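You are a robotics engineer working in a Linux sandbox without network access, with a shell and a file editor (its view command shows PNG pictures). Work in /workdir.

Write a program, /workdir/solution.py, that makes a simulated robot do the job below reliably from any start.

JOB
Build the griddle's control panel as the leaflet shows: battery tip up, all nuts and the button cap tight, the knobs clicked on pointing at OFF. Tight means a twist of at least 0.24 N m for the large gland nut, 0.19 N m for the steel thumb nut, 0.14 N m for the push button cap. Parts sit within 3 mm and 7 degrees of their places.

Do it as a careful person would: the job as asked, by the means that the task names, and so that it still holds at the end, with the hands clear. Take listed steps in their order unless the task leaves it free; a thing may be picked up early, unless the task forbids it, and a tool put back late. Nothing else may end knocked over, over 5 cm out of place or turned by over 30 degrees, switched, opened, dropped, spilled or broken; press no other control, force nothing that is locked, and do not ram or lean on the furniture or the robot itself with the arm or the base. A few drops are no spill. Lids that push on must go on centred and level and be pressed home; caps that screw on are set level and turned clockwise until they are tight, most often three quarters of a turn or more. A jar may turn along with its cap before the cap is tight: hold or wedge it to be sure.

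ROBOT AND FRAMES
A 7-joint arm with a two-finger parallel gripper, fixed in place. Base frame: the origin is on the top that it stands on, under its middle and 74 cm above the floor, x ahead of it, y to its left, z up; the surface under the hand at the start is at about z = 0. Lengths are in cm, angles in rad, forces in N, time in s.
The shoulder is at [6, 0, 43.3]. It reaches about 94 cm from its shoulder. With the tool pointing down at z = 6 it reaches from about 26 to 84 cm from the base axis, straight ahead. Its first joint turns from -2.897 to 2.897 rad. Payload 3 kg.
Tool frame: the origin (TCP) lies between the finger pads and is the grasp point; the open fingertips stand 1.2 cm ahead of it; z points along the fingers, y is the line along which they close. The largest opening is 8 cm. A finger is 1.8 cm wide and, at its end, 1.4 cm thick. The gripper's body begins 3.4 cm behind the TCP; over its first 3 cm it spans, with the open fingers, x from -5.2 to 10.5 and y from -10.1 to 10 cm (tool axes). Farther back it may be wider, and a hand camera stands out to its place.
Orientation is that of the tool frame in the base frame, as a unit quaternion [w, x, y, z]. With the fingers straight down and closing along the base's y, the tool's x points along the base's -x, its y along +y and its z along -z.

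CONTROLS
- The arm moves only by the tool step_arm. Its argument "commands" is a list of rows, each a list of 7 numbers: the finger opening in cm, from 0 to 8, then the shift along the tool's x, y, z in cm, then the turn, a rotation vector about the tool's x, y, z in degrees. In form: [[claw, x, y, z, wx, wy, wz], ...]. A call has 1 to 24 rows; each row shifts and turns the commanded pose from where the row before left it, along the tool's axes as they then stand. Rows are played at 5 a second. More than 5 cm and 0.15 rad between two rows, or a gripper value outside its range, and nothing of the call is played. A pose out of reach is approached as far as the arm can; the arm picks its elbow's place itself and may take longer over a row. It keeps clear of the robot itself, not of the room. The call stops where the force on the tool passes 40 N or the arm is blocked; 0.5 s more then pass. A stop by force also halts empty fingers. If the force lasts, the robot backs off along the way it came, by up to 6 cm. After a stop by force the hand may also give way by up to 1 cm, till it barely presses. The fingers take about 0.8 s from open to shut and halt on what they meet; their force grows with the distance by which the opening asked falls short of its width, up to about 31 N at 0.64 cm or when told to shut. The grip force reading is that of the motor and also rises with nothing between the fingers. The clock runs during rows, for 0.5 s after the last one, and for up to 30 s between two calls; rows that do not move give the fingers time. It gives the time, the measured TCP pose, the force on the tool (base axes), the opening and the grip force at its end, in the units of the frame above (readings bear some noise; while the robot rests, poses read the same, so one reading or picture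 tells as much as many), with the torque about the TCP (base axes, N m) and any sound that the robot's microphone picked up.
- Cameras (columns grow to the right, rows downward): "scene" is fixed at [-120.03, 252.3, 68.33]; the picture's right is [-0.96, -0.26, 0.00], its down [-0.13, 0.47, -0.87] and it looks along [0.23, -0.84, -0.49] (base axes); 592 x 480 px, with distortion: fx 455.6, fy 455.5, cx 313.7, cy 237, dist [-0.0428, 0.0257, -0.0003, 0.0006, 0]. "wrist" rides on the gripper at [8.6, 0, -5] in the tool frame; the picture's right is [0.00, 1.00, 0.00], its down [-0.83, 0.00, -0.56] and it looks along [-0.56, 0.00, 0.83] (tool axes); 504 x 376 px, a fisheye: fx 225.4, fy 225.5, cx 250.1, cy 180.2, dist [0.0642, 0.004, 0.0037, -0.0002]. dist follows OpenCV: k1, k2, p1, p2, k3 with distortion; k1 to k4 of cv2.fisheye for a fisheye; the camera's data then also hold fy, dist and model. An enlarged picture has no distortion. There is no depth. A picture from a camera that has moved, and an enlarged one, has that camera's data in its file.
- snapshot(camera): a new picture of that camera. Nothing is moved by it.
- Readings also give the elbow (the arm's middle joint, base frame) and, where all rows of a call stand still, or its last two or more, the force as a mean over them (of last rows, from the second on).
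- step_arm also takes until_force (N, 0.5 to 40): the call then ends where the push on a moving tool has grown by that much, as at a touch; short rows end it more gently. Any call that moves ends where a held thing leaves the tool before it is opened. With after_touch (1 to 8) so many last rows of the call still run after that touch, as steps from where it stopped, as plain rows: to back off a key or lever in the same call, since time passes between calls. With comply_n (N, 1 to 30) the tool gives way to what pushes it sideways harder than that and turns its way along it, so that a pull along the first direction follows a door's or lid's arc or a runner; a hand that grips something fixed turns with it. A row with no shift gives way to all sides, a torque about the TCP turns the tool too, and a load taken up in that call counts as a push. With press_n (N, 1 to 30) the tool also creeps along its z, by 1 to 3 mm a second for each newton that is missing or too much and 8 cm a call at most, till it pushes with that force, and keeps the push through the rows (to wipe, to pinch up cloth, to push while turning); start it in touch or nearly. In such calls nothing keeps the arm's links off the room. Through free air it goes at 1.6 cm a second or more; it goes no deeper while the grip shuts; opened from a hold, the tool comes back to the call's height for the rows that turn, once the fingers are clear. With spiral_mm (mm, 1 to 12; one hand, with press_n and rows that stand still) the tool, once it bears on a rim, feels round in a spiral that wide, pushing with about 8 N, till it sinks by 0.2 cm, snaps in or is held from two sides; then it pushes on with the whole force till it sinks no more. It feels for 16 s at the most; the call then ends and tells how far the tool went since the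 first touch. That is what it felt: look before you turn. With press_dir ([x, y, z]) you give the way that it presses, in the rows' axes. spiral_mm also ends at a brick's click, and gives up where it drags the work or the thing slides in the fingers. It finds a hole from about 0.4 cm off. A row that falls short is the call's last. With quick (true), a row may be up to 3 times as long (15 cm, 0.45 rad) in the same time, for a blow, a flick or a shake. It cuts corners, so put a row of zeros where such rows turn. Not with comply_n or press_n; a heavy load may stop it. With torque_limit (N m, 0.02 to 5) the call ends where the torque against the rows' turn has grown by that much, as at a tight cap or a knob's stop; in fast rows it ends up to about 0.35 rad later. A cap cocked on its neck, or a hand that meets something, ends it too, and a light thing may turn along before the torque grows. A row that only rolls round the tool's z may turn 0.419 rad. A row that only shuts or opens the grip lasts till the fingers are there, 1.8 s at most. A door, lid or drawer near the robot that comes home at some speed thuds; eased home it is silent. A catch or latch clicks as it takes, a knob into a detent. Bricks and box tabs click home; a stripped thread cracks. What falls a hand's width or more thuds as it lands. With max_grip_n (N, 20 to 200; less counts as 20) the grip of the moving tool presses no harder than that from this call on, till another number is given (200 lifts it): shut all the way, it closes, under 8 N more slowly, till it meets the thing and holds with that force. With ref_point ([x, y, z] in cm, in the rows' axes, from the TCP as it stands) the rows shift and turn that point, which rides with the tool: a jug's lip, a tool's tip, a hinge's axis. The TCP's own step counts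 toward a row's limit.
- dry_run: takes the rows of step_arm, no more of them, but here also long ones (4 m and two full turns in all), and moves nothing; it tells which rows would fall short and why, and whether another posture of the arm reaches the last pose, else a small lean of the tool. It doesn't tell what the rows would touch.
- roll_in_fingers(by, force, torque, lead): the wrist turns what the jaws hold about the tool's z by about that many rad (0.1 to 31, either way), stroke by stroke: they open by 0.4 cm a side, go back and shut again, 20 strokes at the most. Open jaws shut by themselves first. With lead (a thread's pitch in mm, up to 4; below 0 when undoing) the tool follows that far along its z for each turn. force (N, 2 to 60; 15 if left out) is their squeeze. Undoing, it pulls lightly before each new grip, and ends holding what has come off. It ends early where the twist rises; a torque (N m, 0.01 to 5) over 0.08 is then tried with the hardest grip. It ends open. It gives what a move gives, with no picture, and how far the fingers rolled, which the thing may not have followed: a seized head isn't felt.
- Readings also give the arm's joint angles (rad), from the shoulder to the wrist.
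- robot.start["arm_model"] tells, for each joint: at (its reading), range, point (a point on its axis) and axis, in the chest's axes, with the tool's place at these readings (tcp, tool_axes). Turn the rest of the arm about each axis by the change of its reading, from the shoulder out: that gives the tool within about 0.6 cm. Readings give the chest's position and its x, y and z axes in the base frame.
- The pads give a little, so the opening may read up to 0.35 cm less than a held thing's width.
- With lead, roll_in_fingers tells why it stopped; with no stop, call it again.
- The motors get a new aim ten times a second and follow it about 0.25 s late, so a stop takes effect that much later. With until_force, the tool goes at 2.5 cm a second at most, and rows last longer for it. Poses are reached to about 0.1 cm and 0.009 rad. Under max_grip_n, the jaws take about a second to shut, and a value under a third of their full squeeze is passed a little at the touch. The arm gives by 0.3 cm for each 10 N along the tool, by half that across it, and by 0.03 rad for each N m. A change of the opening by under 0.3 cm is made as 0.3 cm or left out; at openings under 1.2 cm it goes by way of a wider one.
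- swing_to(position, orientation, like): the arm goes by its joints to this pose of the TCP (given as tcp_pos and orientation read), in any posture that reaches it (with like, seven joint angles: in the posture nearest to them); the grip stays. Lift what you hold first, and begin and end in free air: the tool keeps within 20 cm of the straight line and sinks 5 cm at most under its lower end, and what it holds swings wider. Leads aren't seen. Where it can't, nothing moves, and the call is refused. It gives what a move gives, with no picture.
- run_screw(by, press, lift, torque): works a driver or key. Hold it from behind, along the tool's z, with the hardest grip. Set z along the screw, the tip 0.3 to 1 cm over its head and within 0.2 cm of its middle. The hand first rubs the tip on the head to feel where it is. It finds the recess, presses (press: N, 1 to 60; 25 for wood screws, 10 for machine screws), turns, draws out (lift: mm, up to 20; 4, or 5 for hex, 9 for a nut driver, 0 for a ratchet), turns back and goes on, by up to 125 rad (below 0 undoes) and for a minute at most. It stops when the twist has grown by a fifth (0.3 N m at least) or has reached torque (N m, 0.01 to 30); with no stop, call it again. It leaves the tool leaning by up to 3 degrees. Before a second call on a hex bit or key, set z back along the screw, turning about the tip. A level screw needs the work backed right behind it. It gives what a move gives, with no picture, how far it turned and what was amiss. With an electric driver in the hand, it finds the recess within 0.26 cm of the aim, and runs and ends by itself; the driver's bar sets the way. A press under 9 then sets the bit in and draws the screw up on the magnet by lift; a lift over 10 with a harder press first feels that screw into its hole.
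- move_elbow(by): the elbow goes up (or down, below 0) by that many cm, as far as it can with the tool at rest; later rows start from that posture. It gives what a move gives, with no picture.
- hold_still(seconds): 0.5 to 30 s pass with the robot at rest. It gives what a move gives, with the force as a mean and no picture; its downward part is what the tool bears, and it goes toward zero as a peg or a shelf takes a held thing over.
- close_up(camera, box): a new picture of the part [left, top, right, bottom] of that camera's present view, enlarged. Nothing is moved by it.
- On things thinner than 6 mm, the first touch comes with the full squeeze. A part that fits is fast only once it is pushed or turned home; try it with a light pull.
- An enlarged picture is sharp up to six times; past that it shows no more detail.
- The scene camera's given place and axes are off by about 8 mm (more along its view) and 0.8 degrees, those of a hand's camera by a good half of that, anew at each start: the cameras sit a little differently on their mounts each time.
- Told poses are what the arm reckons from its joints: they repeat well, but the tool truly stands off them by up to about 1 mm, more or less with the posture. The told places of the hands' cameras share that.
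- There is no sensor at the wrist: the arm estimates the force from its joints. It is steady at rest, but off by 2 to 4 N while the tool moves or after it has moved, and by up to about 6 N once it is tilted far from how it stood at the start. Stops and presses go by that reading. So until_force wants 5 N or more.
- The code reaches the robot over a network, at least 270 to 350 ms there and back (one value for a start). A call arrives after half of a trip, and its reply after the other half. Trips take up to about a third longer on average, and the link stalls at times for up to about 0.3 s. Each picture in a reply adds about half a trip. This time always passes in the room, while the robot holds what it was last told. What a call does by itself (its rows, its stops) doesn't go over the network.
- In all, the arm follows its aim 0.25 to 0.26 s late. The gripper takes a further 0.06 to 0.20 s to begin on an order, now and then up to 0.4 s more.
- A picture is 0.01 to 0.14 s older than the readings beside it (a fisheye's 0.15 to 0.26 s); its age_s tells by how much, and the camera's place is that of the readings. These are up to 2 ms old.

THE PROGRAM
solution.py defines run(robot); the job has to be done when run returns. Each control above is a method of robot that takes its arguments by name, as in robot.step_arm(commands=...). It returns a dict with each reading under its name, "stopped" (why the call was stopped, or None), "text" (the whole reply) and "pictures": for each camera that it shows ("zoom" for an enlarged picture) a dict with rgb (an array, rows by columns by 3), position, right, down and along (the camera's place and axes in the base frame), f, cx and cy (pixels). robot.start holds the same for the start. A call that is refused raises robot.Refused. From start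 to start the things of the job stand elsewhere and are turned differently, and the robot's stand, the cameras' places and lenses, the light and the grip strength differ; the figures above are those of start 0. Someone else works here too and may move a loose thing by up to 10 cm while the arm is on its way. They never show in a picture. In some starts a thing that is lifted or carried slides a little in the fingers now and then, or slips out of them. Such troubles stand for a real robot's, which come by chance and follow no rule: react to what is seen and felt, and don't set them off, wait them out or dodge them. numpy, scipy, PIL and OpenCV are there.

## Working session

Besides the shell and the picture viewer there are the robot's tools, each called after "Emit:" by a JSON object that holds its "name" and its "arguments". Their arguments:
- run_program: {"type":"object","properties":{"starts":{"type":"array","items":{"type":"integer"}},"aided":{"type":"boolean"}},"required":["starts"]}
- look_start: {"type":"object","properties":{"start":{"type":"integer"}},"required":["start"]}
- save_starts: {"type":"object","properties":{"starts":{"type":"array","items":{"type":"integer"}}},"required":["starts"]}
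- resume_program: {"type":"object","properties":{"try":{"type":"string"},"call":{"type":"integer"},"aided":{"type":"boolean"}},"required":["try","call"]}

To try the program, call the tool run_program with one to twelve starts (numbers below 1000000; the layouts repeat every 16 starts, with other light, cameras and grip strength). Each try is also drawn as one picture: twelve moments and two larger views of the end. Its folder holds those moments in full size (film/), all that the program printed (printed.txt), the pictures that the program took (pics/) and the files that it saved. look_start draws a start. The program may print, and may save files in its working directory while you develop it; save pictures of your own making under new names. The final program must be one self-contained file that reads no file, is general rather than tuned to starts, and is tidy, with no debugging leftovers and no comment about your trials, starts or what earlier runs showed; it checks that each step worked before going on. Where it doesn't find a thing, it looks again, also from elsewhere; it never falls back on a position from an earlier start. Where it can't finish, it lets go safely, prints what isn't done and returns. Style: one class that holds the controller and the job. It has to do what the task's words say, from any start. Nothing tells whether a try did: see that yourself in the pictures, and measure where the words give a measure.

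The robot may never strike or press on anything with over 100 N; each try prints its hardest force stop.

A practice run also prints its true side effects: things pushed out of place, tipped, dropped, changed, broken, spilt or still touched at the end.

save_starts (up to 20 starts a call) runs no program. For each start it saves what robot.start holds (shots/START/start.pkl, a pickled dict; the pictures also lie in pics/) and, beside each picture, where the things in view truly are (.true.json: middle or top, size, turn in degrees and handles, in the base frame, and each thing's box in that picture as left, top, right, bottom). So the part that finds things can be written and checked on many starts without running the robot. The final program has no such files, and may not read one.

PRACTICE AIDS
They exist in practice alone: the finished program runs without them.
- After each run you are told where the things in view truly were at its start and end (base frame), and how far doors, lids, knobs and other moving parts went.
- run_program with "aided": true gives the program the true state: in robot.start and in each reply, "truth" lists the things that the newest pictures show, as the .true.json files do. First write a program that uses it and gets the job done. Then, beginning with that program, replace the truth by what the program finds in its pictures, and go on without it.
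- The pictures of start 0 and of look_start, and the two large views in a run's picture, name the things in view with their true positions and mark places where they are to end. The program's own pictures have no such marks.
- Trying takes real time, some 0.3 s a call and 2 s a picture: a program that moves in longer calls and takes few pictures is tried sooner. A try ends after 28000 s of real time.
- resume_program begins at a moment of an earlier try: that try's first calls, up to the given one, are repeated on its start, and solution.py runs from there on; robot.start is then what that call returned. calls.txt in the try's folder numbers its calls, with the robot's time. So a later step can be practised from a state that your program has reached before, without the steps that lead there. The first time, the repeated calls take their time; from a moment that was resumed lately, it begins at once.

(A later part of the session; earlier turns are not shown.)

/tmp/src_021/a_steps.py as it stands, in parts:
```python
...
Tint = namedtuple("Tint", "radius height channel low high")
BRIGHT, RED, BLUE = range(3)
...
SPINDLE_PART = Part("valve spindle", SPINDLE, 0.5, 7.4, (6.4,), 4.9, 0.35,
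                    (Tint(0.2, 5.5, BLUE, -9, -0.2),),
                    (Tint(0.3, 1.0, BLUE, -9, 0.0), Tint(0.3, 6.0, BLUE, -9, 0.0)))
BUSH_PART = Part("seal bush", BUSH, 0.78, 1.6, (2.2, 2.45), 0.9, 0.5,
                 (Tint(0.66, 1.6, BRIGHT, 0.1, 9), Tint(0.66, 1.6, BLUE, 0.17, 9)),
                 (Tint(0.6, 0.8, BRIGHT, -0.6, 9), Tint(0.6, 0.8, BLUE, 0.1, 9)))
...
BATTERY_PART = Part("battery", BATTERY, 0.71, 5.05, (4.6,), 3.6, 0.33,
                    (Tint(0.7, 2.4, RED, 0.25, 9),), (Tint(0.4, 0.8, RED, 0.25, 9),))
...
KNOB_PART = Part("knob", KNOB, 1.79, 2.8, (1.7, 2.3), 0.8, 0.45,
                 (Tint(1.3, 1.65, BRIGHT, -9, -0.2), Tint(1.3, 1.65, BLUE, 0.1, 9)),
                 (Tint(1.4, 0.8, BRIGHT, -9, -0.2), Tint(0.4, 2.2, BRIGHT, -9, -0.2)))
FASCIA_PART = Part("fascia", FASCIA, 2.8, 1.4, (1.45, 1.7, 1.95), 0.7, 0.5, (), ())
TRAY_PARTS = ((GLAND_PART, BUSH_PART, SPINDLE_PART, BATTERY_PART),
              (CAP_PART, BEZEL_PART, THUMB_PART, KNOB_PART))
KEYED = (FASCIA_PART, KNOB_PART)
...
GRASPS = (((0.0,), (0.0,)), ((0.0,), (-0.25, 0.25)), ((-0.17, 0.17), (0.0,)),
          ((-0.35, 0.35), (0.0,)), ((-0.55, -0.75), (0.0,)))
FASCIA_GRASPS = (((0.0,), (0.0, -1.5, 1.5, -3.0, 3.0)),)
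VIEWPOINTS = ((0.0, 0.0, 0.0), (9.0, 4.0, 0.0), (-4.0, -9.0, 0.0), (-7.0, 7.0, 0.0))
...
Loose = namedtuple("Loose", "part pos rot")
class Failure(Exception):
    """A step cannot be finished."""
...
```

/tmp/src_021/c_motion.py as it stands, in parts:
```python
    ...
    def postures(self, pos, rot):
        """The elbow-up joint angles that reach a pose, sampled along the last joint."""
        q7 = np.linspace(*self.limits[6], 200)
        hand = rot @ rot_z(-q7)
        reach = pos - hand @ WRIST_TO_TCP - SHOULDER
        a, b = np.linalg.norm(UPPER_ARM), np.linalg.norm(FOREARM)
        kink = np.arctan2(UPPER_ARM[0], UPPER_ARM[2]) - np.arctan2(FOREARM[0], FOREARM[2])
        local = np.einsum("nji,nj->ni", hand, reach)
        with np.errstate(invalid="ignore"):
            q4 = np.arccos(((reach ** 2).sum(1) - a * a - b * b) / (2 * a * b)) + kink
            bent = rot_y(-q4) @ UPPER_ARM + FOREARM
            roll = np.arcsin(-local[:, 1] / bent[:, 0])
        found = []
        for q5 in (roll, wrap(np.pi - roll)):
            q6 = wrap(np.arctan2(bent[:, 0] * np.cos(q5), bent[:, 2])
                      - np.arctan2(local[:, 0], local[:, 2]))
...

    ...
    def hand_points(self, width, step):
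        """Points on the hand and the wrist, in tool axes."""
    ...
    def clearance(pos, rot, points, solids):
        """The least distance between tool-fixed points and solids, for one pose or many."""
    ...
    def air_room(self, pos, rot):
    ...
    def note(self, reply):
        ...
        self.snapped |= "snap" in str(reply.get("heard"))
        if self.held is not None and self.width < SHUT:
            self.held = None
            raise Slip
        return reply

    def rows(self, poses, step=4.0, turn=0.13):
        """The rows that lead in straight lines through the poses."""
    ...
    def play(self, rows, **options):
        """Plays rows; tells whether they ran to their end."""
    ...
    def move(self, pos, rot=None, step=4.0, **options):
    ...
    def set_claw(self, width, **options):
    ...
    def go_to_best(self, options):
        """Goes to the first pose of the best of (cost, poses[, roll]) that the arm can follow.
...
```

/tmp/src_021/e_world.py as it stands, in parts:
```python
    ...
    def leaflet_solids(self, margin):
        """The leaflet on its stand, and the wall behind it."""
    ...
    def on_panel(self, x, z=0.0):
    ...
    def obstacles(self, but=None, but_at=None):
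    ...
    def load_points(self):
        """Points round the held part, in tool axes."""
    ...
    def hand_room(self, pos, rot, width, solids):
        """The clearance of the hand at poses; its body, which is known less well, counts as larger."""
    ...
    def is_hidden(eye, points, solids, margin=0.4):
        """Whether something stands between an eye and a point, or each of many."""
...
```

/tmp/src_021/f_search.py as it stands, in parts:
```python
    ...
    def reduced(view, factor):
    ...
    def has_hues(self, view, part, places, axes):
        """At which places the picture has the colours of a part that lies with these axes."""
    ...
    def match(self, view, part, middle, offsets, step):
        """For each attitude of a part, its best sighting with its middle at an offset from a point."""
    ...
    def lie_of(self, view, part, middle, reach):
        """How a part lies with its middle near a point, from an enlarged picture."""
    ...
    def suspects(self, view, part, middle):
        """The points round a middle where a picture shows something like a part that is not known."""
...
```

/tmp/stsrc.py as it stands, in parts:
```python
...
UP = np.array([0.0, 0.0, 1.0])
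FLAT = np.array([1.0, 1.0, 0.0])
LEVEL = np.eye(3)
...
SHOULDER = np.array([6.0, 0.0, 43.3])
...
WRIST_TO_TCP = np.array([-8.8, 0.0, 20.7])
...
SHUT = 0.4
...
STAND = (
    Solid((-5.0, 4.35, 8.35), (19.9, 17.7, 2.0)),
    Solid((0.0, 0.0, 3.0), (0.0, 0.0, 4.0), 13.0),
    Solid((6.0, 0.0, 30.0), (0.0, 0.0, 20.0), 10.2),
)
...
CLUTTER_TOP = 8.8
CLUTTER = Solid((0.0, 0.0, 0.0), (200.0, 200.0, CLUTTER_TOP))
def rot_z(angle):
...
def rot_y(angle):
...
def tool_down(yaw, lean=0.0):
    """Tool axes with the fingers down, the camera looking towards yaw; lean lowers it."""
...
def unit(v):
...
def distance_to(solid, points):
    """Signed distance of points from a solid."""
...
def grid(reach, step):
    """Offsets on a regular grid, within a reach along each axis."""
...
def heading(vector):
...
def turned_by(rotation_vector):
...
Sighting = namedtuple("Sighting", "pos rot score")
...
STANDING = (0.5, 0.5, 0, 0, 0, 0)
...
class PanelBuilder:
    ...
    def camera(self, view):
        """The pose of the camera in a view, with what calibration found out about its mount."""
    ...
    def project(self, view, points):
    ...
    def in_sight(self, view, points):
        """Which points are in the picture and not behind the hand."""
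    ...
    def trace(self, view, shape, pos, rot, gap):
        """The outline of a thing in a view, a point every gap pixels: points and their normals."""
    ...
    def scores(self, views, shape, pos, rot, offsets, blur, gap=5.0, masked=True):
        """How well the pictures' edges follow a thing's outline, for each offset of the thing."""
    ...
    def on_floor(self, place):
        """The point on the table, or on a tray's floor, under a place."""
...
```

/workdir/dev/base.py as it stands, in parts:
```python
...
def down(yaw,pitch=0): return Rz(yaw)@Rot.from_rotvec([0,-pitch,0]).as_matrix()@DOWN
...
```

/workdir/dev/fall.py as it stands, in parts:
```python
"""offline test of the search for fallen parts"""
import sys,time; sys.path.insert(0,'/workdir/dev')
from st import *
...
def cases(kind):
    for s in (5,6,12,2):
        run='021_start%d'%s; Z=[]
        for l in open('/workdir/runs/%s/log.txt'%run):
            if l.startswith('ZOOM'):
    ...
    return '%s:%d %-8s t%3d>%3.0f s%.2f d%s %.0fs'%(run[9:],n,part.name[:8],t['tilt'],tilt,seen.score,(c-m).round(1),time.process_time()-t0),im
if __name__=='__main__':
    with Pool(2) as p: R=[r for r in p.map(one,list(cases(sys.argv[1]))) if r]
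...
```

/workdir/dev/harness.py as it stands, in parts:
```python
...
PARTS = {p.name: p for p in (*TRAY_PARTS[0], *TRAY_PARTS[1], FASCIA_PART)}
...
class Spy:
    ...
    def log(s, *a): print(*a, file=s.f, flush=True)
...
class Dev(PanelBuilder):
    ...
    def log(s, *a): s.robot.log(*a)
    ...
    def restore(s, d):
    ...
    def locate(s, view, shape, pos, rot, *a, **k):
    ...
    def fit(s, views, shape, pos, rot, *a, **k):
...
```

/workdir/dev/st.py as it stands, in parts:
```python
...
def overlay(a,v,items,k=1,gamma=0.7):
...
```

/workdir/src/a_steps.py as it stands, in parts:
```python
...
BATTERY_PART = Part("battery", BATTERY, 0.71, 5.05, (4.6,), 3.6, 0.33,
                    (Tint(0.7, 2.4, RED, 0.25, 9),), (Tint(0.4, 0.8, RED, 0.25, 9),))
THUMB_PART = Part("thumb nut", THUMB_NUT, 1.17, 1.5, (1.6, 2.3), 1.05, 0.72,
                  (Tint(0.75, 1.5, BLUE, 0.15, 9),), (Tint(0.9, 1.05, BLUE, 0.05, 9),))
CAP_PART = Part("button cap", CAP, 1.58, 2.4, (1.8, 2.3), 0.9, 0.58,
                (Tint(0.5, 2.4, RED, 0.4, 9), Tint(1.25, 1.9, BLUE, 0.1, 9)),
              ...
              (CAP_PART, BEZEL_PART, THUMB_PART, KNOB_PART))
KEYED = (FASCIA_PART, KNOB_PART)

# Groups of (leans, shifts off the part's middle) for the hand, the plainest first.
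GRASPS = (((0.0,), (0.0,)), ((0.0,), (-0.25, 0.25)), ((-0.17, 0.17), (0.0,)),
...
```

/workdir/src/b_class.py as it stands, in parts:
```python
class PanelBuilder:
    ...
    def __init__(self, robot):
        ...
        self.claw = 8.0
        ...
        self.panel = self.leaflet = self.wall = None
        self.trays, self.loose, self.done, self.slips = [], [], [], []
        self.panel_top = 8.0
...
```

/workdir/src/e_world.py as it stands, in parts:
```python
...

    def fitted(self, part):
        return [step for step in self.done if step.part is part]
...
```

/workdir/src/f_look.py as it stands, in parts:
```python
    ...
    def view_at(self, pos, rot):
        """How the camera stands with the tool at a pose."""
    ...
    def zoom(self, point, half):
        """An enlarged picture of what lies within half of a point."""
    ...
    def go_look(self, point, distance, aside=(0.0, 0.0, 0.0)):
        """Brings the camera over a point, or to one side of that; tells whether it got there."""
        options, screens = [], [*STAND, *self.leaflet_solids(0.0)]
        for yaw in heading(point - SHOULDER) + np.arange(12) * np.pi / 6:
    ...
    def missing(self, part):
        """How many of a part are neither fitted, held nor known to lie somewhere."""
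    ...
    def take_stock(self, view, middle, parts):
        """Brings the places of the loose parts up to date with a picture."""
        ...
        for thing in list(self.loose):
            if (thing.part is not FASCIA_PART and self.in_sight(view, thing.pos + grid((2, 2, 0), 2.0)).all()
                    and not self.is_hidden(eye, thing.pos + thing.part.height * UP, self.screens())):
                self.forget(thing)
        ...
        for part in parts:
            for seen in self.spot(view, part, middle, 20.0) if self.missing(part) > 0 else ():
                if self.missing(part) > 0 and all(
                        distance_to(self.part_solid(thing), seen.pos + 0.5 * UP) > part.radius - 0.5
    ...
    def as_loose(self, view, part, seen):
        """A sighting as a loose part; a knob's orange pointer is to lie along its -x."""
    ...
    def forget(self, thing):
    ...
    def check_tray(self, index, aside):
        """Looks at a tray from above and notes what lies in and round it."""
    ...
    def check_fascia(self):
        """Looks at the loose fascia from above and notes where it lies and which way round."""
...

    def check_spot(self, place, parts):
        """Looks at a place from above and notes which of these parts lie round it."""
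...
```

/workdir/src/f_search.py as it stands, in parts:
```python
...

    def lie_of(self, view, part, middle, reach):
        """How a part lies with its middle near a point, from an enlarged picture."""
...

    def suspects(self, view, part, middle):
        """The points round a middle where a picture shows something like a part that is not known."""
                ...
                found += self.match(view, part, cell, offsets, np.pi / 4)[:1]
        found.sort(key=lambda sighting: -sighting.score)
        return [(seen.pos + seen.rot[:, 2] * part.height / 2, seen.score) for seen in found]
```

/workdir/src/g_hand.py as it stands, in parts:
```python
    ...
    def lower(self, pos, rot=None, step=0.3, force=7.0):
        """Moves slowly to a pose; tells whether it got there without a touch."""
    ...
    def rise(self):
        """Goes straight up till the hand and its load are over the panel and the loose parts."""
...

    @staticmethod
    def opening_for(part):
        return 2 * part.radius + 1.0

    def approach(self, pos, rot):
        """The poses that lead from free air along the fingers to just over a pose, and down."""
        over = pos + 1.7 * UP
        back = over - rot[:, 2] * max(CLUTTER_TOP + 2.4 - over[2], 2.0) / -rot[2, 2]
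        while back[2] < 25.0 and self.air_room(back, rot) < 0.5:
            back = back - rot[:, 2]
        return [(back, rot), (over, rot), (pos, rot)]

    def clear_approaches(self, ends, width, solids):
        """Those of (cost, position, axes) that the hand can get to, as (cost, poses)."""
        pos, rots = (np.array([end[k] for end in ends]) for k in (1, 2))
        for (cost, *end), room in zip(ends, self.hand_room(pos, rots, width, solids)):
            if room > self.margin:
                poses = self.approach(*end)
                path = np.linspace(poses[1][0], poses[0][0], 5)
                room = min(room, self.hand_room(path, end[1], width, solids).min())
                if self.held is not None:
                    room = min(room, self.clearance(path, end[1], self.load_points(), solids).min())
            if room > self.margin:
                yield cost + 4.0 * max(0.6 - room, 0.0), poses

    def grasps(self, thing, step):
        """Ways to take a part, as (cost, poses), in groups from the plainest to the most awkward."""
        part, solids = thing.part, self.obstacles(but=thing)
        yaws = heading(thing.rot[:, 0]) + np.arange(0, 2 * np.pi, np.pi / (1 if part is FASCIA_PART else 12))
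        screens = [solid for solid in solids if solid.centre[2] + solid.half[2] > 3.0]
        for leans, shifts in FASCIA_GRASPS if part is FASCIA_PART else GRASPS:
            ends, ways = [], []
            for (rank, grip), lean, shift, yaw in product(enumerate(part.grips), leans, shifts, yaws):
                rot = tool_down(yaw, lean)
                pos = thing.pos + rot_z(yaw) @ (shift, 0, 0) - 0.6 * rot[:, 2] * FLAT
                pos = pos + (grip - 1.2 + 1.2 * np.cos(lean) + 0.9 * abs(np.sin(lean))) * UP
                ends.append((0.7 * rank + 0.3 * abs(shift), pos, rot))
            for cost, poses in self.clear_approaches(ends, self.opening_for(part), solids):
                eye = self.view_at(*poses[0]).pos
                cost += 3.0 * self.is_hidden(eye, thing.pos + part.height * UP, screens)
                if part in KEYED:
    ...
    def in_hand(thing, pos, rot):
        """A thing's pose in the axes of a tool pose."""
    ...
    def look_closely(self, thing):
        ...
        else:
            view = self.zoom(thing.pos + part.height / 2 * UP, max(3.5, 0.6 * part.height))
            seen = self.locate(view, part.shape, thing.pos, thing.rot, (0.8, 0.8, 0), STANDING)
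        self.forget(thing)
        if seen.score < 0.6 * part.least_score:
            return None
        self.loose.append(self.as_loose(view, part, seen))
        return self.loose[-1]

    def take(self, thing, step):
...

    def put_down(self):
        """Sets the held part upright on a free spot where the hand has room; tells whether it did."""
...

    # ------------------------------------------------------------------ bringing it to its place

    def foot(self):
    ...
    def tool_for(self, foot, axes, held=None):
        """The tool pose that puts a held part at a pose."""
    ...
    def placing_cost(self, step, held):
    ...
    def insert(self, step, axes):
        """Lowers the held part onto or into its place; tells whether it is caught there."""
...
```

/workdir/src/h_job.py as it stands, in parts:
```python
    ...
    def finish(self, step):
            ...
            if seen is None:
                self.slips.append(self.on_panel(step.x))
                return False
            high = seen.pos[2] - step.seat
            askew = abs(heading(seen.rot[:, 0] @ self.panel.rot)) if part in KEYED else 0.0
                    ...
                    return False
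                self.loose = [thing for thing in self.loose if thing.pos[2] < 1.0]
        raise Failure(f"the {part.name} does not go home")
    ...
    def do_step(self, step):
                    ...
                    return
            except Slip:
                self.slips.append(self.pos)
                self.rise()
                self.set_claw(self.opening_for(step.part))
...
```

View /workdir/m.png

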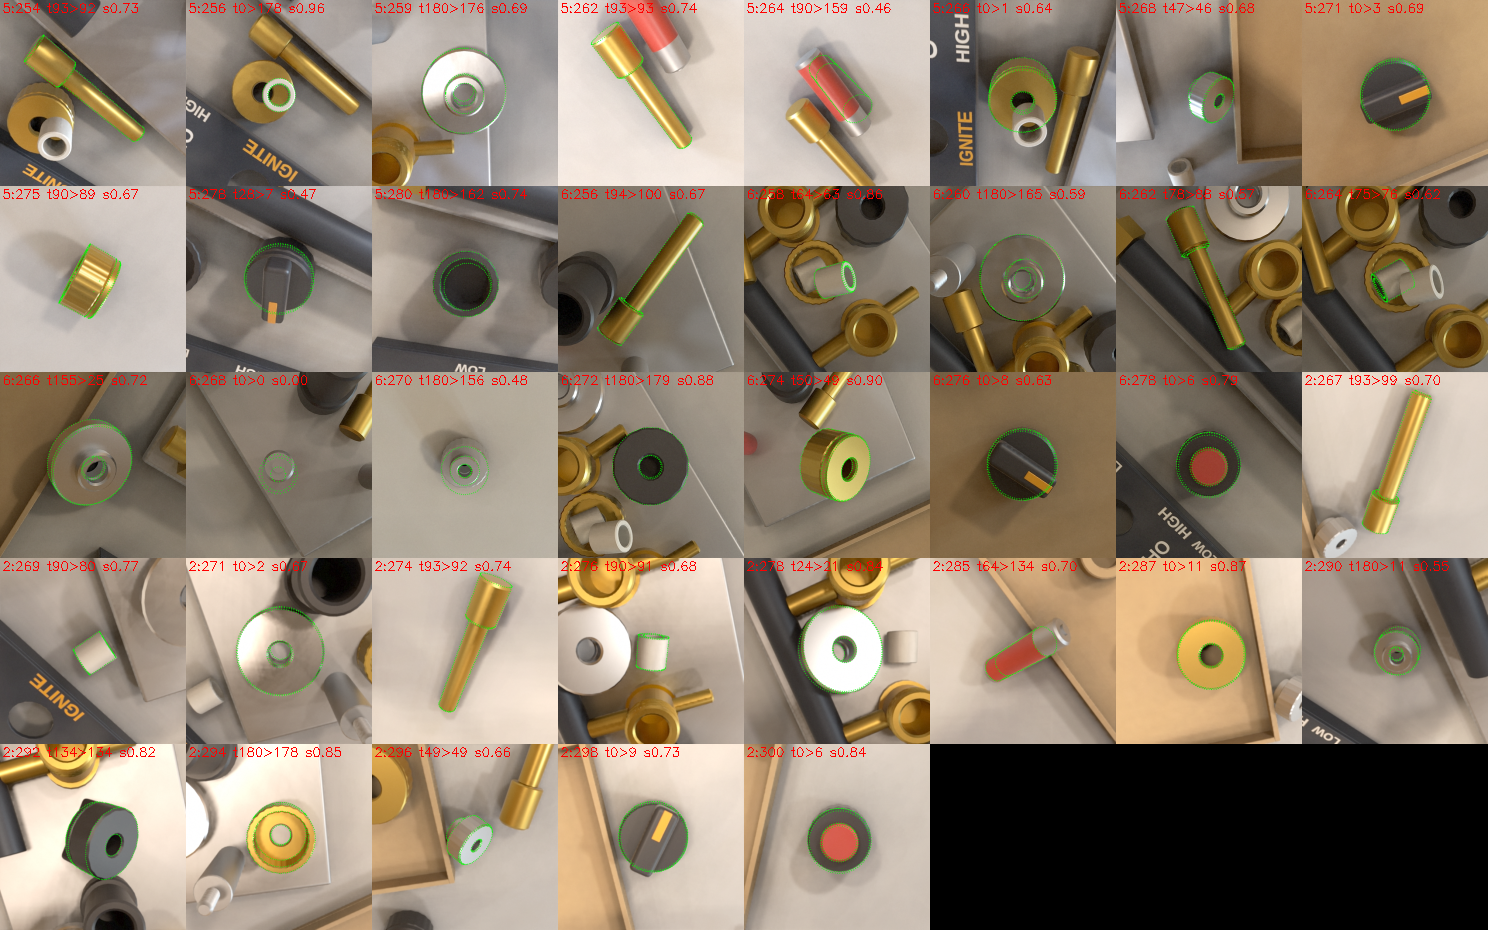

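```bash
cd /workdir; python - <<'E'
p='src/a_steps.py'; s=open(p).read()
s=s.replace("(Tint(0.7, 2.4, RED, 0.25, 9),), (Tint(0.4, 0.8, RED, 0.25, 9),))",
"(Tint(0.7, 2.4, RED, 0.25, 9),),\n                    (Tint(0.4, 0.6, RED, 0.25, 9), Tint(0.4, 4.5, RED, -9, 0.1)))")
s=s.replace("KEYED = (FASCIA_PART, KNOB_PART)\n","KEYED = (FASCIA_PART, KNOB_PART)\nSLENDER = (SPINDLE_PART, BATTERY_PART)\n")
open(p,'w').write(s)

p='src/b_class.py'; s=open(p).read()
s=s.replace("self.trays, self.loose, self.done, self.slips = [], [], [], []","self.trays, self.loose, self.done = [], [], []\n        self.slips, self.tumbled = [], []")
open(p,'w').write(s)

p='src/c_motion.py'; s=open(p).read()
s=s.replace('''        """The elbow-up joint angles that reach a pose, sampled along the last joint."""
        q7 = np.linspace(*self.limits[6], 200)
        hand = rot @ rot_z(-q7)
''','''        """The joint angles that reach a pose with elbow up and wrist clear, sampled along the last joint."""
        q7 = np.linspace(*self.limits[6], 200)
        wrist = pos - rot @ rot_z(-q7) @ WRIST_TO_TCP
        q7 = q7[np.all([distance_to(solid, wrist) > 7.0 for solid in [CLUTTER, *self.leaflet_solids(0.0)]], axis=0)]
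        hand = rot @ rot_z(-q7)
''')
s=s.replace('''        if self.held is not None and self.width < SHUT:
            self.held = None
''','''        if self.held is not None and self.width < SHUT:
            self.lose_track(self.pos)
''')
open(p,'w').write(s)

p='src/e_world.py'; s=open(p).read()
s=s.replace('''    def fitted(self, part):''','''    @staticmethod
    def stands(thing):
        return thing.rot[2, 2] > 0.985

    def lose_track(self, place):
        """Notes that the held part is somewhere near a place now, and may lie in any way."""
        self.slips.append(place)
        self.tumbled.append(self.held.part)
        self.held = None

    def fitted(self, part):''')
open(p,'w').write(s)

p='src/f_look.py'; s=open(p).read()
s=s.replace('''        options, screens = [], [*STAND, *self.leaflet_solids(0.0)]''','''        options, screens = [], self.screens()''')
s=s.replace('''            if (thing.part is not FASCIA_PART and self.in_sight(view, thing.pos + grid((2, 2, 0), 2.0)).all()
''','''            if (thing.part not in (FASCIA_PART, *self.tumbled)
                    and self.in_sight(view, thing.pos + grid((2, 2, 0), 2.0)).all()
''')
s=s.replace('''            for seen in self.spot(view, part, middle, 20.0) if self.missing(part) > 0 else ():
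''','''            wanted = self.missing(part) > 0 and part not in self.tumbled
            for seen in self.spot(view, part, middle, 20.0) if wanted else ():
''')
s=s[:s.index("    def check_spot")].rstrip()+"\n"
open(p,'w').write(s)

p='src/f_search.py'; s=open(p).read()
old=s[s.index("    def lie_of"):s.index("    def suspects")]
s=s.replace(old,'''    def lie_of(self, views, part, middle):
        """How a part lies with its middle near a point, from two enlarged pictures; None if unseen."""
        pixel = np.linalg.norm(self.camera(views[0])[0] - middle) / views[0].focal[0]
        levels = [[self.reduced(view, max(size / pixel, 1.0)) for view in views] for size in (0.09, 0.045, 0.025)]
        best, most = None, 0.0
        for view in levels[0]:
            tried, depths = [], np.arange(-2.5, 2.5, 0.12)[:, None] * unit(self.camera(view)[0] - middle)
            for pos, rot, _ in self.match(view, part, middle, grid((1.3, 1.3, 0), 0.15), np.pi / 8):
                if len(tried) == 7 or any(rot[:, 2] @ axis > 0.85 for axis in tried):
                    continue
                tried.append(rot[:, 2])
                pos = pos + depths[self.scores(levels[0], part.shape, pos, rot, depths, 1.0, 3.0).argmax()]
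                for pictures in levels:
                    pos, rot, score = self.fit(pictures, part.shape, pos, rot, (0.5, 0.5, 0.5, 0.2, 0.2, 0))
                length = sum(len(self.trace(picture, part.shape, pos, rot, 5.0)[0]) for picture in pictures)
                if ((score - 0.25) * length > most
                        and any(self.has_hues(picture, part, pos[None], rot)[0] for picture in levels[0])):
                    best, most = Sighting(pos, rot, score), (score - 0.25) * length
        return best

    def examine(self, part, middle):
        """Looks closely at a point from two sides; notes the part if it is there, and tells whether it is."""
        views, screens = [], self.screens()
        sides = 8.0 * rot_z(heading(SHOULDER - middle) + np.array([0.0, 1.0, -1.0, 2.0, -2.0, 3.0]))[:, :, 0]
        for aside in (np.zeros(3), *sides):
            if (len(views) < 2 and not self.is_hidden(middle + 17.0 * UP + aside, middle, screens, 0.8)
                    and self.go_look(middle, 17.0, aside)):
                views.append(self.zoom(middle, 2.0 + 0.5 * max(part.height, 4.0)))
        seen = self.lie_of(views, part, middle) if views else None
        if seen is None or seen.score < 0.45:
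            return False
        pos, rot, _ = seen
        if part is BUSH_PART and rot[2, 2] < 0:
            pos, rot = pos + part.height * rot[:, 2], rot @ rot_y(np.pi)
        if self.stands(Loose(part, pos, rot)):
            pos, rot = pos + part.height / 2 * (rot[:, 2] - UP), LEVEL
            pos = self.on_floor(pos) if abs(pos[2] - self.on_floor(pos)[2]) < 0.3 else pos
        self.loose.append(self.as_loose(views[0], part, Sighting(pos, rot, seen.score)))
        return True

''')
s=s.replace('''        found.sort(key=lambda sighting: -sighting.score)
        return [(seen.pos + seen.rot[:, 2] * part.height / 2, seen.score) for seen in found]
''','''        middles = []
        for seen in sorted(found, key=lambda sighting: -sighting.score):
            centre = seen.pos + seen.rot[:, 2] * part.height / 2
            if seen.score > 0.3 and all(np.linalg.norm(centre - other) > 1.5 for other in middles):
                middles.append(centre)
        return middles

    def check_spot(self, place, part):
        """Looks at a place from above and notes a missing part that stands or lies round it."""
        place = place * FLAT
        if not self.go_look(place, 36.0):
            return
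        view = self.zoom(place, 19.0)
        self.take_stock(view, place, [part])
        for middle in self.suspects(view, part, place)[:3] if self.missing(part) > 0 else ():
            if self.examine(part, middle):
                return

    def find(self, part):
        """Looks for the loose parts of a kind, from other sides and all over the table if need be."""
        if part is FASCIA_PART:
            self.check_fascia()
        else:
            index = int(part in TRAY_PARTS[1])
            for aside in VIEWPOINTS:
                if aside is VIEWPOINTS[0] or any(self.missing(other) > 0 for other in TRAY_PARTS[index]
                                                 if other not in self.tumbled):
                    self.check_tray(index, aside)
            places = [self.panel.pos + self.panel.rot @ (x, y, 0.0)
                      for x, y in product((-44.0, -22.0, 0.0, 22.0, 44.0), (10.0, -14.0))]
            first = self.slips[-1:] + [self.trays[index].pos]
            for place in first + sorted(places, key=lambda other: np.linalg.norm(other - first[0])):
                if self.missing(part) > 0:
                    self.check_spot(place, part)
            self.slips = []
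        known = [thing for thing in self.loose if thing.part is part]
        if not known:
            raise Failure(f"no {part.name} was found")
        return sorted(known, key=lambda thing: np.linalg.norm(thing.pos - self.panel.pos))
''')
open(p,'w').write(s)

p='src/g_hand.py'; s=open(p).read()
old=s[s.index("    def approach"):s.index("    def clear_approaches")]
s=s.replace(old,'''    def approach(self, pos, rot):
        """The poses that lead from free air to just over a pose, and down; empty fingers go in along themselves."""
        over, way = pos + 1.7 * UP, -rot[:, 2] if self.held is None else UP
        back = over + way * max(CLUTTER_TOP + 2.4 - over[2], 2.0) / way[2]
        while back[2] < 25.0 and self.air_room(back, rot) < 0.5:
            back = back + way
        return [(back, rot), (over, rot), (pos, rot)]

''')
old=s[s.index("    def grasps"):s.index("    @staticmethod\n    def in_hand")]
s=s.replace(old,'''    @staticmethod
    def upright_holds(thing):
        """Tool poses round a standing part, as (cost, position, axes), in groups from the plainest on."""
        part = thing.part
        turns = np.arange(0, 2 * np.pi, np.pi / (1 if part is FASCIA_PART else 8 if part is KNOB_PART else 12))
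        for leans, shifts in FASCIA_GRASPS if part is FASCIA_PART else GRASPS:
            ends = []
            for (rank, grip), lean, shift, turn in product(enumerate(part.grips), leans, shifts, turns):
                yaw = heading(thing.rot[:, 0]) + turn
                rot = tool_down(yaw, lean)
                pos = thing.pos + rot_z(yaw) @ (shift, 0, 0) - 0.6 * rot[:, 2] * FLAT
                pos = pos + (grip - 1.2 + 1.2 * np.cos(lean) + 0.9 * abs(np.sin(lean))) * UP
                on_corners = abs(np.sin(4 * turn)) if part is KNOB_PART else 0.0
                ends.append((0.7 * rank + 0.3 * abs(shift) + 1.5 * on_corners, pos, rot))
            yield ends

    def fallen_holds(self, thing, solids):
        """Tool poses across a fallen part, costing the more the less upright they can set it down."""
        part, axis, ends = thing.part, thing.rot[:, 2], []
        turns = np.arange(0, 2 * np.pi, np.pi / (1 if abs(axis[2]) < 0.96 else 8))
        shifts = (0.0, -1.3, 1.0) if part in SLENDER else (0.0,)
        for turn, lean, shift in product(turns, np.arange(-0.9, 0.61, 0.15), shifts):
            rot, heights = tool_down(heading(axis) + turn, lean), np.arange(0.0, 1.15, 0.1)
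            places = thing.pos + (part.waist + shift) * axis + heights[:, None] * UP
            free = np.flatnonzero(self.hand_room(places, rot, self.opening_for(part), solids) > 0.12)
            if len(free):
                cost = self.best_release(self.in_hand(thing, places[free[0]], rot))[0]
                ends.append((6.0 * cost + heights[free[0]] + 0.5 * abs(shift), places[free[0]], rot))
        return [ends] if ends else []

    def grasps(self, thing, step):
        """Ways to take a part, as (cost, poses), in groups from the plainest to the most awkward."""
        part, solids = thing.part, self.obstacles(but=thing)
        screens = [solid for solid in solids if solid.centre[2] + solid.half[2] > 3.0]
        for ends in self.upright_holds(thing) if self.stands(thing) else self.fallen_holds(thing, solids):
            ways = []
            for cost, poses in self.clear_approaches(ends, self.opening_for(part), solids):
                eye = self.view_at(*poses[0]).pos
                cost += 3.0 * self.is_hidden(eye, thing.pos + part.height * thing.rot[:, 2], screens)
                if part in KEYED and self.stands(thing):
                    cost += self.placing_cost(step, self.in_hand(thing, *poses[-1]))
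                if np.isfinite(cost):
                    ways.append((cost, poses))
            yield ways

''')
s=s.replace('''        else:
            view = self.zoom(thing.pos + part.height / 2 * UP, max(3.5, 0.6 * part.height))
            seen = self.locate(view, part.shape, thing.pos, thing.rot, (0.8, 0.8, 0), STANDING)
        self.forget(thing)
        if seen.score < 0.6 * part.least_score:
            return None
        self.loose.append(self.as_loose(view, part, seen))
''','''        else:
            view = self.zoom(thing.pos + part.height / 2 * thing.rot[:, 2], max(3.5, 0.6 * part.height))
            reach, slack = ((0.8, 0.8, 0), STANDING) if self.stands(thing) else ((0.1,) * 3, (0.1,) * 3 + (0,) * 3)
            seen = self.locate(view, part.shape, thing.pos, thing.rot, reach, slack)
        self.forget(thing)
        if seen.score < (0.6 * part.least_score if self.stands(thing) else 0.2):
            self.slips.append(thing.pos)
            return None
        self.loose.append(self.as_loose(view, part, seen) if self.stands(thing) else thing)
''')
old=s[s.index("    def put_down"):s.index("    # ------------------------------------------------------------------ bringing")]
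s=s.replace(old,'''    def best_release(self, held):
        """How a held part is best let go over a flat floor to end upright: cost, foot height and axes."""
        part, tilts = held.part, np.arange(-45, 46) * 0.06
        axes = turned_by(tilts[:, None] * held.rot[1])
        rots = axes @ held.rot.T
        touching = np.maximum(-part.height * np.cos(tilts), 0.0) + part.radius * np.abs(np.sin(tilts))
        hand = (self.hand_points(self.opening_for(part), 3.0) - held.pos) @ rots[:, 2].T
        drop = np.maximum(0.15 - hand.min(0) - touching, 0.0)
        if part in SLENDER:
            cost = np.where(tilts == 0, 0.0, 1.0 + np.abs(np.abs(tilts) - np.pi / 2)) + 5.0 * drop
        else:
            cost = np.abs(tilts) + 0.4 * drop + 9.0 * (drop > 0.9)
        cost += 0.5 * np.maximum(rots[:, 2, 2] + 0.55, 0.0) + 9.0 * (rots[:, 2, 2] > -0.2)
        return cost.min(), (touching + drop)[cost.argmin()], axes[cost.argmin()]

    def free_spots(self, part, solids):
        """Places on the table and in the trays for a part, as (cost, place), the roomiest first."""
        spots = [self.on_panel(0.0) + (grid((9, 3, 0), 1.5) + (0, 12, 0)) @ self.panel.rot.T]
        for tray in self.trays:
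            spots.append(tray.pos + (grid((6, 9, 0), 3.0) + 0.4 * UP) @ tray.rot.T)
            spots.append(tray.pos + (grid((8, 0, 0), 4.0) + (0, -21, 0)) @ tray.rot.T)
        spots, found = np.vstack(spots), []
        body = (self.load_points() - self.held.pos) @ self.held.rot * FLAT + 1.2 * UP
        turns = np.array([0.0, np.pi]) if part is FASCIA_PART else np.arange(0, 2 * np.pi, np.pi / 4)
        hands = np.array([self.panel.rot @ tool_down(turn, lean) for turn in turns for lean in (0.0, 0.4)])
        for spot in spots[self.clearance(spots, self.panel.rot, body, solids) > 0.7]:
            room = self.hand_room(spot + 2.2 * UP, hands, self.opening_for(part) + 1.0, solids)
            stretch = abs(np.linalg.norm(spot[:2] - SHOULDER[:2]) - 45.0)
            found.append((6.0 * np.mean(room < 0.4) + 0.06 * stretch, spot))
        return sorted(found, key=lambda option: option[0])

    def put_down(self):
        """Sets the held part down on a free spot, as upright as the hand can; tells whether it did."""
        part, solids = self.held.part, self.obstacles()
        _, height, axes = self.best_release(self.held)
        ways = self.panel.rot @ rot_z(np.arange(0, 2 * np.pi, np.pi / (1 if part is FASCIA_PART else 6))) @ axes
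        spots, poses = self.free_spots(part, solids), None
        while spots and not poses:
            ends = [(cost, *self.tool_for(spot + (height + 0.3) * UP - part.height / 2 * way[:, 2] * FLAT, way))
                    for cost, spot in spots[:8] for way in ways]
            poses = self.go_to_best(list(self.clear_approaches(ends, self.opening_for(part), solids)))
            spots = spots[8:]
        if not poses:
            return False
        (back, rot), (over, _), (pos, _) = poses
        self.lower(over, rot, 0.5)
        if not self.lower(pos - 0.5 * UP, rot, 0.1, 6.0):
            self.move(self.pos + 0.15 * UP)
        if axes[2, 2] > 0.999 and part not in self.tumbled or part is FASCIA_PART:
            self.loose.append(Loose(part, self.on_floor(self.foot()), rot_z(heading((rot @ self.held.rot)[:, 0]))))
            self.held = None
        else:
            self.lose_track(self.foot())
        self.set_claw(self.opening_for(part))
        self.play(self.rows([(over, rot), (back, rot)], 2.0))
        self.rise()
        return True

''')
open(p,'w').write(s)

p='src/h_job.py'; s=open(p).read()
s=s.replace("self.loose = [thing for thing in self.loose if thing.pos[2] < 1.0]","self.loose = [thing for thing in self.loose if np.linalg.norm(thing.pos - seen.pos) > 1.5]")
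s=s.replace('''                self.slips.append(self.on_panel(step.x))
                return False''','''                self.slips.append(self.on_panel(step.x))
                self.tumbled.append(part)
                return False''')
s=s.replace('''            except Slip:
                self.slips.append(self.pos)
                self.rise()''','''            except Slip:
                self.rise()''')
open(p,'w').write(s)
E
cat > dev/sus.py <<'E'
"""offline test of suspects on the pictures after a drop"""
import sys,time; sys.path.insert(0,'/workdir/dev')
from fall import *
def cases():
    for s in (5,6,12,2):
        run='021_start%d'%s
        for l in open('/workdir/runs/%s/log.txt'%run):
            if l.startswith('DROPPED'): yield run,int(l.split()[-1]),l[8:l.index('[')-1],np.array(l[l.index('[')+1:l.index(']')].split(),float)
def one(c):
    run,n,name,pos=c; a=restore(run,n); a.robot.log=lambda *x:None; part=PARTS[name]; t0=time.process_time()
    T=[t for t in a.truth if (name in t['name'] or name=='button cap' and 'cap' in t['name']) and 'tray' not in t['name']]
    T=[t for t in T if all(np.linalg.norm((np.array(t['centre'])-u.pos)[:2])>1 for u in a.loose if u.part is part)]
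    M=a.suspects(a.v,part,pos*FLAT); U=a.project(a.v,np.array(M)) if M else np.zeros((0,2))
    d=[min([np.linalg.norm(u-a.project(a.v,np.array(t['centre'])))*36/a.v.focal[0] for t in T],default=99) for u in U]
    rank=[i for i,x in enumerate(d) if x<1.3]
    return '%s:%d %-6s n%d rank %s/%d z%s %.0fs'%(run[9:],n,name[-6:],len(T),rank[:1],len(M),[t['centre'][2] for t in T],time.process_time()-t0)
if __name__=='__main__':
    with Pool(2) as p: L=p.map(one,list(cases()))
    for i in range(0,len(L),3): print(' | '.join(x.ljust(46) for x in L[i:i+3]))
E
time OMP_NUM_THREADS=1 python dev/sus.py
```

```text
Still running in the background as job /tmp/bash_jobs.1000/ca0d7aa8a720 (pid 6801).
```

```bash
cat /tmp/bash_jobs.1000/ca0d7aa8a720/stdout /tmp/bash_jobs.1000/ca0d7aa8a720/stderr
```

```text
5:47 pindle n1 rank []/6 z[0.7] 7s             | 5:60 pindle n2 rank [0]/8 z[0.7, 0.7] 16s      | 5:73 attery n1 rank [0]/1 z[0.7] 8s           
5:96 knob   n2 rank [6]/27 z[1.8, 2.0] 28s     | 5:110 on cap n1 rank [0]/22 z[1.2] 31s         | 5:123 nd nut n1 rank [1]/15 z[1.6] 14s        
5:136 nd nut n2 rank [0]/17 z[0.9, 1.6] 16s    | 5:151 l bush n1 rank [0]/38 z[0.8] 17s         | 5:164 l bush n2 rank [0]/49 z[2.6, 0.8] 16s   
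5:179 bezel  n1 rank [0]/31 z[2.0] 43s         | 5:195 bezel  n2 rank []/17 z[2.0, -72.6] 27s   | 5:211 mb nut n1 rank []/19 z[-72.6] 12s       
5:227 mb nut n2 rank [2]/35 z[1.0, -72.6] 21s  | 6:53 pindle n1 rank [0]/16 z[1.9] 16s          | 6:66 pindle n2 rank [0]/12 z[1.9, 2.7] 19s    
6:79 attery n1 rank []/2 z[3.7] 14s            | 6:103 knob   n2 rank [0]/23 z[2.6, 1.8] 26s    | 6:117 on cap n1 rank [0]/32 z[1.2] 32s        
6:130 nd nut n1 rank [0]/18 z[6.8] 20s         | 6:143 nd nut n2 rank [0]/10 z[2.1, 6.8] 12s    | 6:156 l bush n1 rank [0]/35 z[2.3] 14s        
6:170 l bush n2 rank [0]/37 z[3.7, 2.3] 17s    | 6:185 bezel  n1 rank [0]/28 z[2.0] 36s         | 6:200 bezel  n2 rank [0]/37 z[2.0, 1.5] 40s   
6:214 mb nut n1 rank [0]/11 z[0.8] 15s         | 6:230 mb nut n2 rank [0]/14 z[0.8, 0.8] 13s    | 12:49 pindle n1 rank [0]/11 z[0.7] 11s        
12:65 pindle n2 rank [0]/4 z[0.7, 0.7] 20s     | 12:81 attery n1 rank [1]/4 z[1.4] 12s          | 12:95 knob   n1 rank []/27 z[1.8] 22s         
12:111 knob   n2 rank [0]/10 z[1.4, 1.8] 20s   | 12:127 on cap n0 rank []/10 z[] 23s            | 12:140 nd nut n0 rank []/18 z[] 20s           
12:153 nd nut n0 rank []/9 z[] 11s             | 12:166 l bush n0 rank []/44 z[] 18s            | 12:179 l bush n0 rank []/47 z[] 18s           
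12:194 bezel  n0 rank []/42 z[] 42s            | 12:209 bezel  n0 rank []/35 z[] 38s            | 12:223 mb nut n0 rank []/42 z[] 24s           
12:237 mb nut n0 rank []/40 z[] 22s            | 2:55 pindle n1 rank []/6 z[1.9] 17s            | 2:68 pindle n2 rank [0]/9 z[0.7, 1.9] 10s     
2:78 attery n1 rank []/1 z[1.7] 10s            | 2:95 knob   n1 rank [0]/26 z[2.6] 31s          | 2:109 knob   n2 rank [1]/10 z[2.6, 1.4] 20s   
2:126 on cap n1 rank [0]/19 z[1.2] 21s         | 2:137 nd nut n1 rank [0]/22 z[1.3] 19s         | 2:150 nd nut n2 rank [0]/16 z[1.3, 2.1] 16s   
2:163 l bush n1 rank [1]/36 z[2.0] 17s         | 2:176 l bush n2 rank [0]/46 z[0.8, 2.0] 17s    | 2:191 bezel  n1 rank [4]/30 z[2.0] 41s        
2:208 bezel  n2 rank [0]/29 z[2.0, 2.3] 46s    | 2:222 mb nut n1 rank [1]/17 z[1.0] 10s         | 2:239 mb nut n2 rank [0]/34 z[0.8, 1.0] 24s   

real	10m16.290s
user	18m46.254s
sys	0m2.862s
```

```bash
cd /workdir; cat > /tmp/s2.py <<'E'
import sys; sys.path.insert(0,'/workdir/dev')
from sus import *
want={('5',47),('6',79),('2',55),('2',78),('12',95),('5',96),('2',191),('12',127)}
def pic(c):
    run,n,name,pos=c; a=restore(run,n); a.robot.log=lambda *x:None; part=PARTS[name]
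    M=a.suspects(a.v,part,pos*FLAT); im=overlay(a,a.v,[]); k=im.shape[1]/370
    for i,m in enumerate(M[:6]):
        u=a.project(a.v,m).astype(int); cv2.circle(im,tuple(u.tolist()),int(8*k),(0,255,0),2); cv2.putText(im,str(i),(int(u[0]+9*k),int(u[1])),0,0.5*k,(0,255,0),2)
    for t in a.truth:
        if name in t['name']: cv2.circle(im,tuple(a.project(a.v,np.array(t['centre'])).astype(int).tolist()),int(14*k),(255,0,0),2)
    im=cv2.resize(im,(370,370),interpolation=cv2.INTER_AREA); cv2.putText(im,'%s:%d %s'%(run[9:],n,name),(2,14),0,0.5,(255,0,255),1); return im
if __name__=='__main__':
    with Pool(2) as p: ims=p.map(pic,[c for c in cases() if (c[0][9:],c[1]) in want])
    cv2.imwrite('m.png',np.vstack([np.hstack(ims[:4]),np.hstack(ims[4:])])[...,::-1])
E
OMP_NUM_THREADS=1 python /tmp/s2.py
```

```text
(no output)
```

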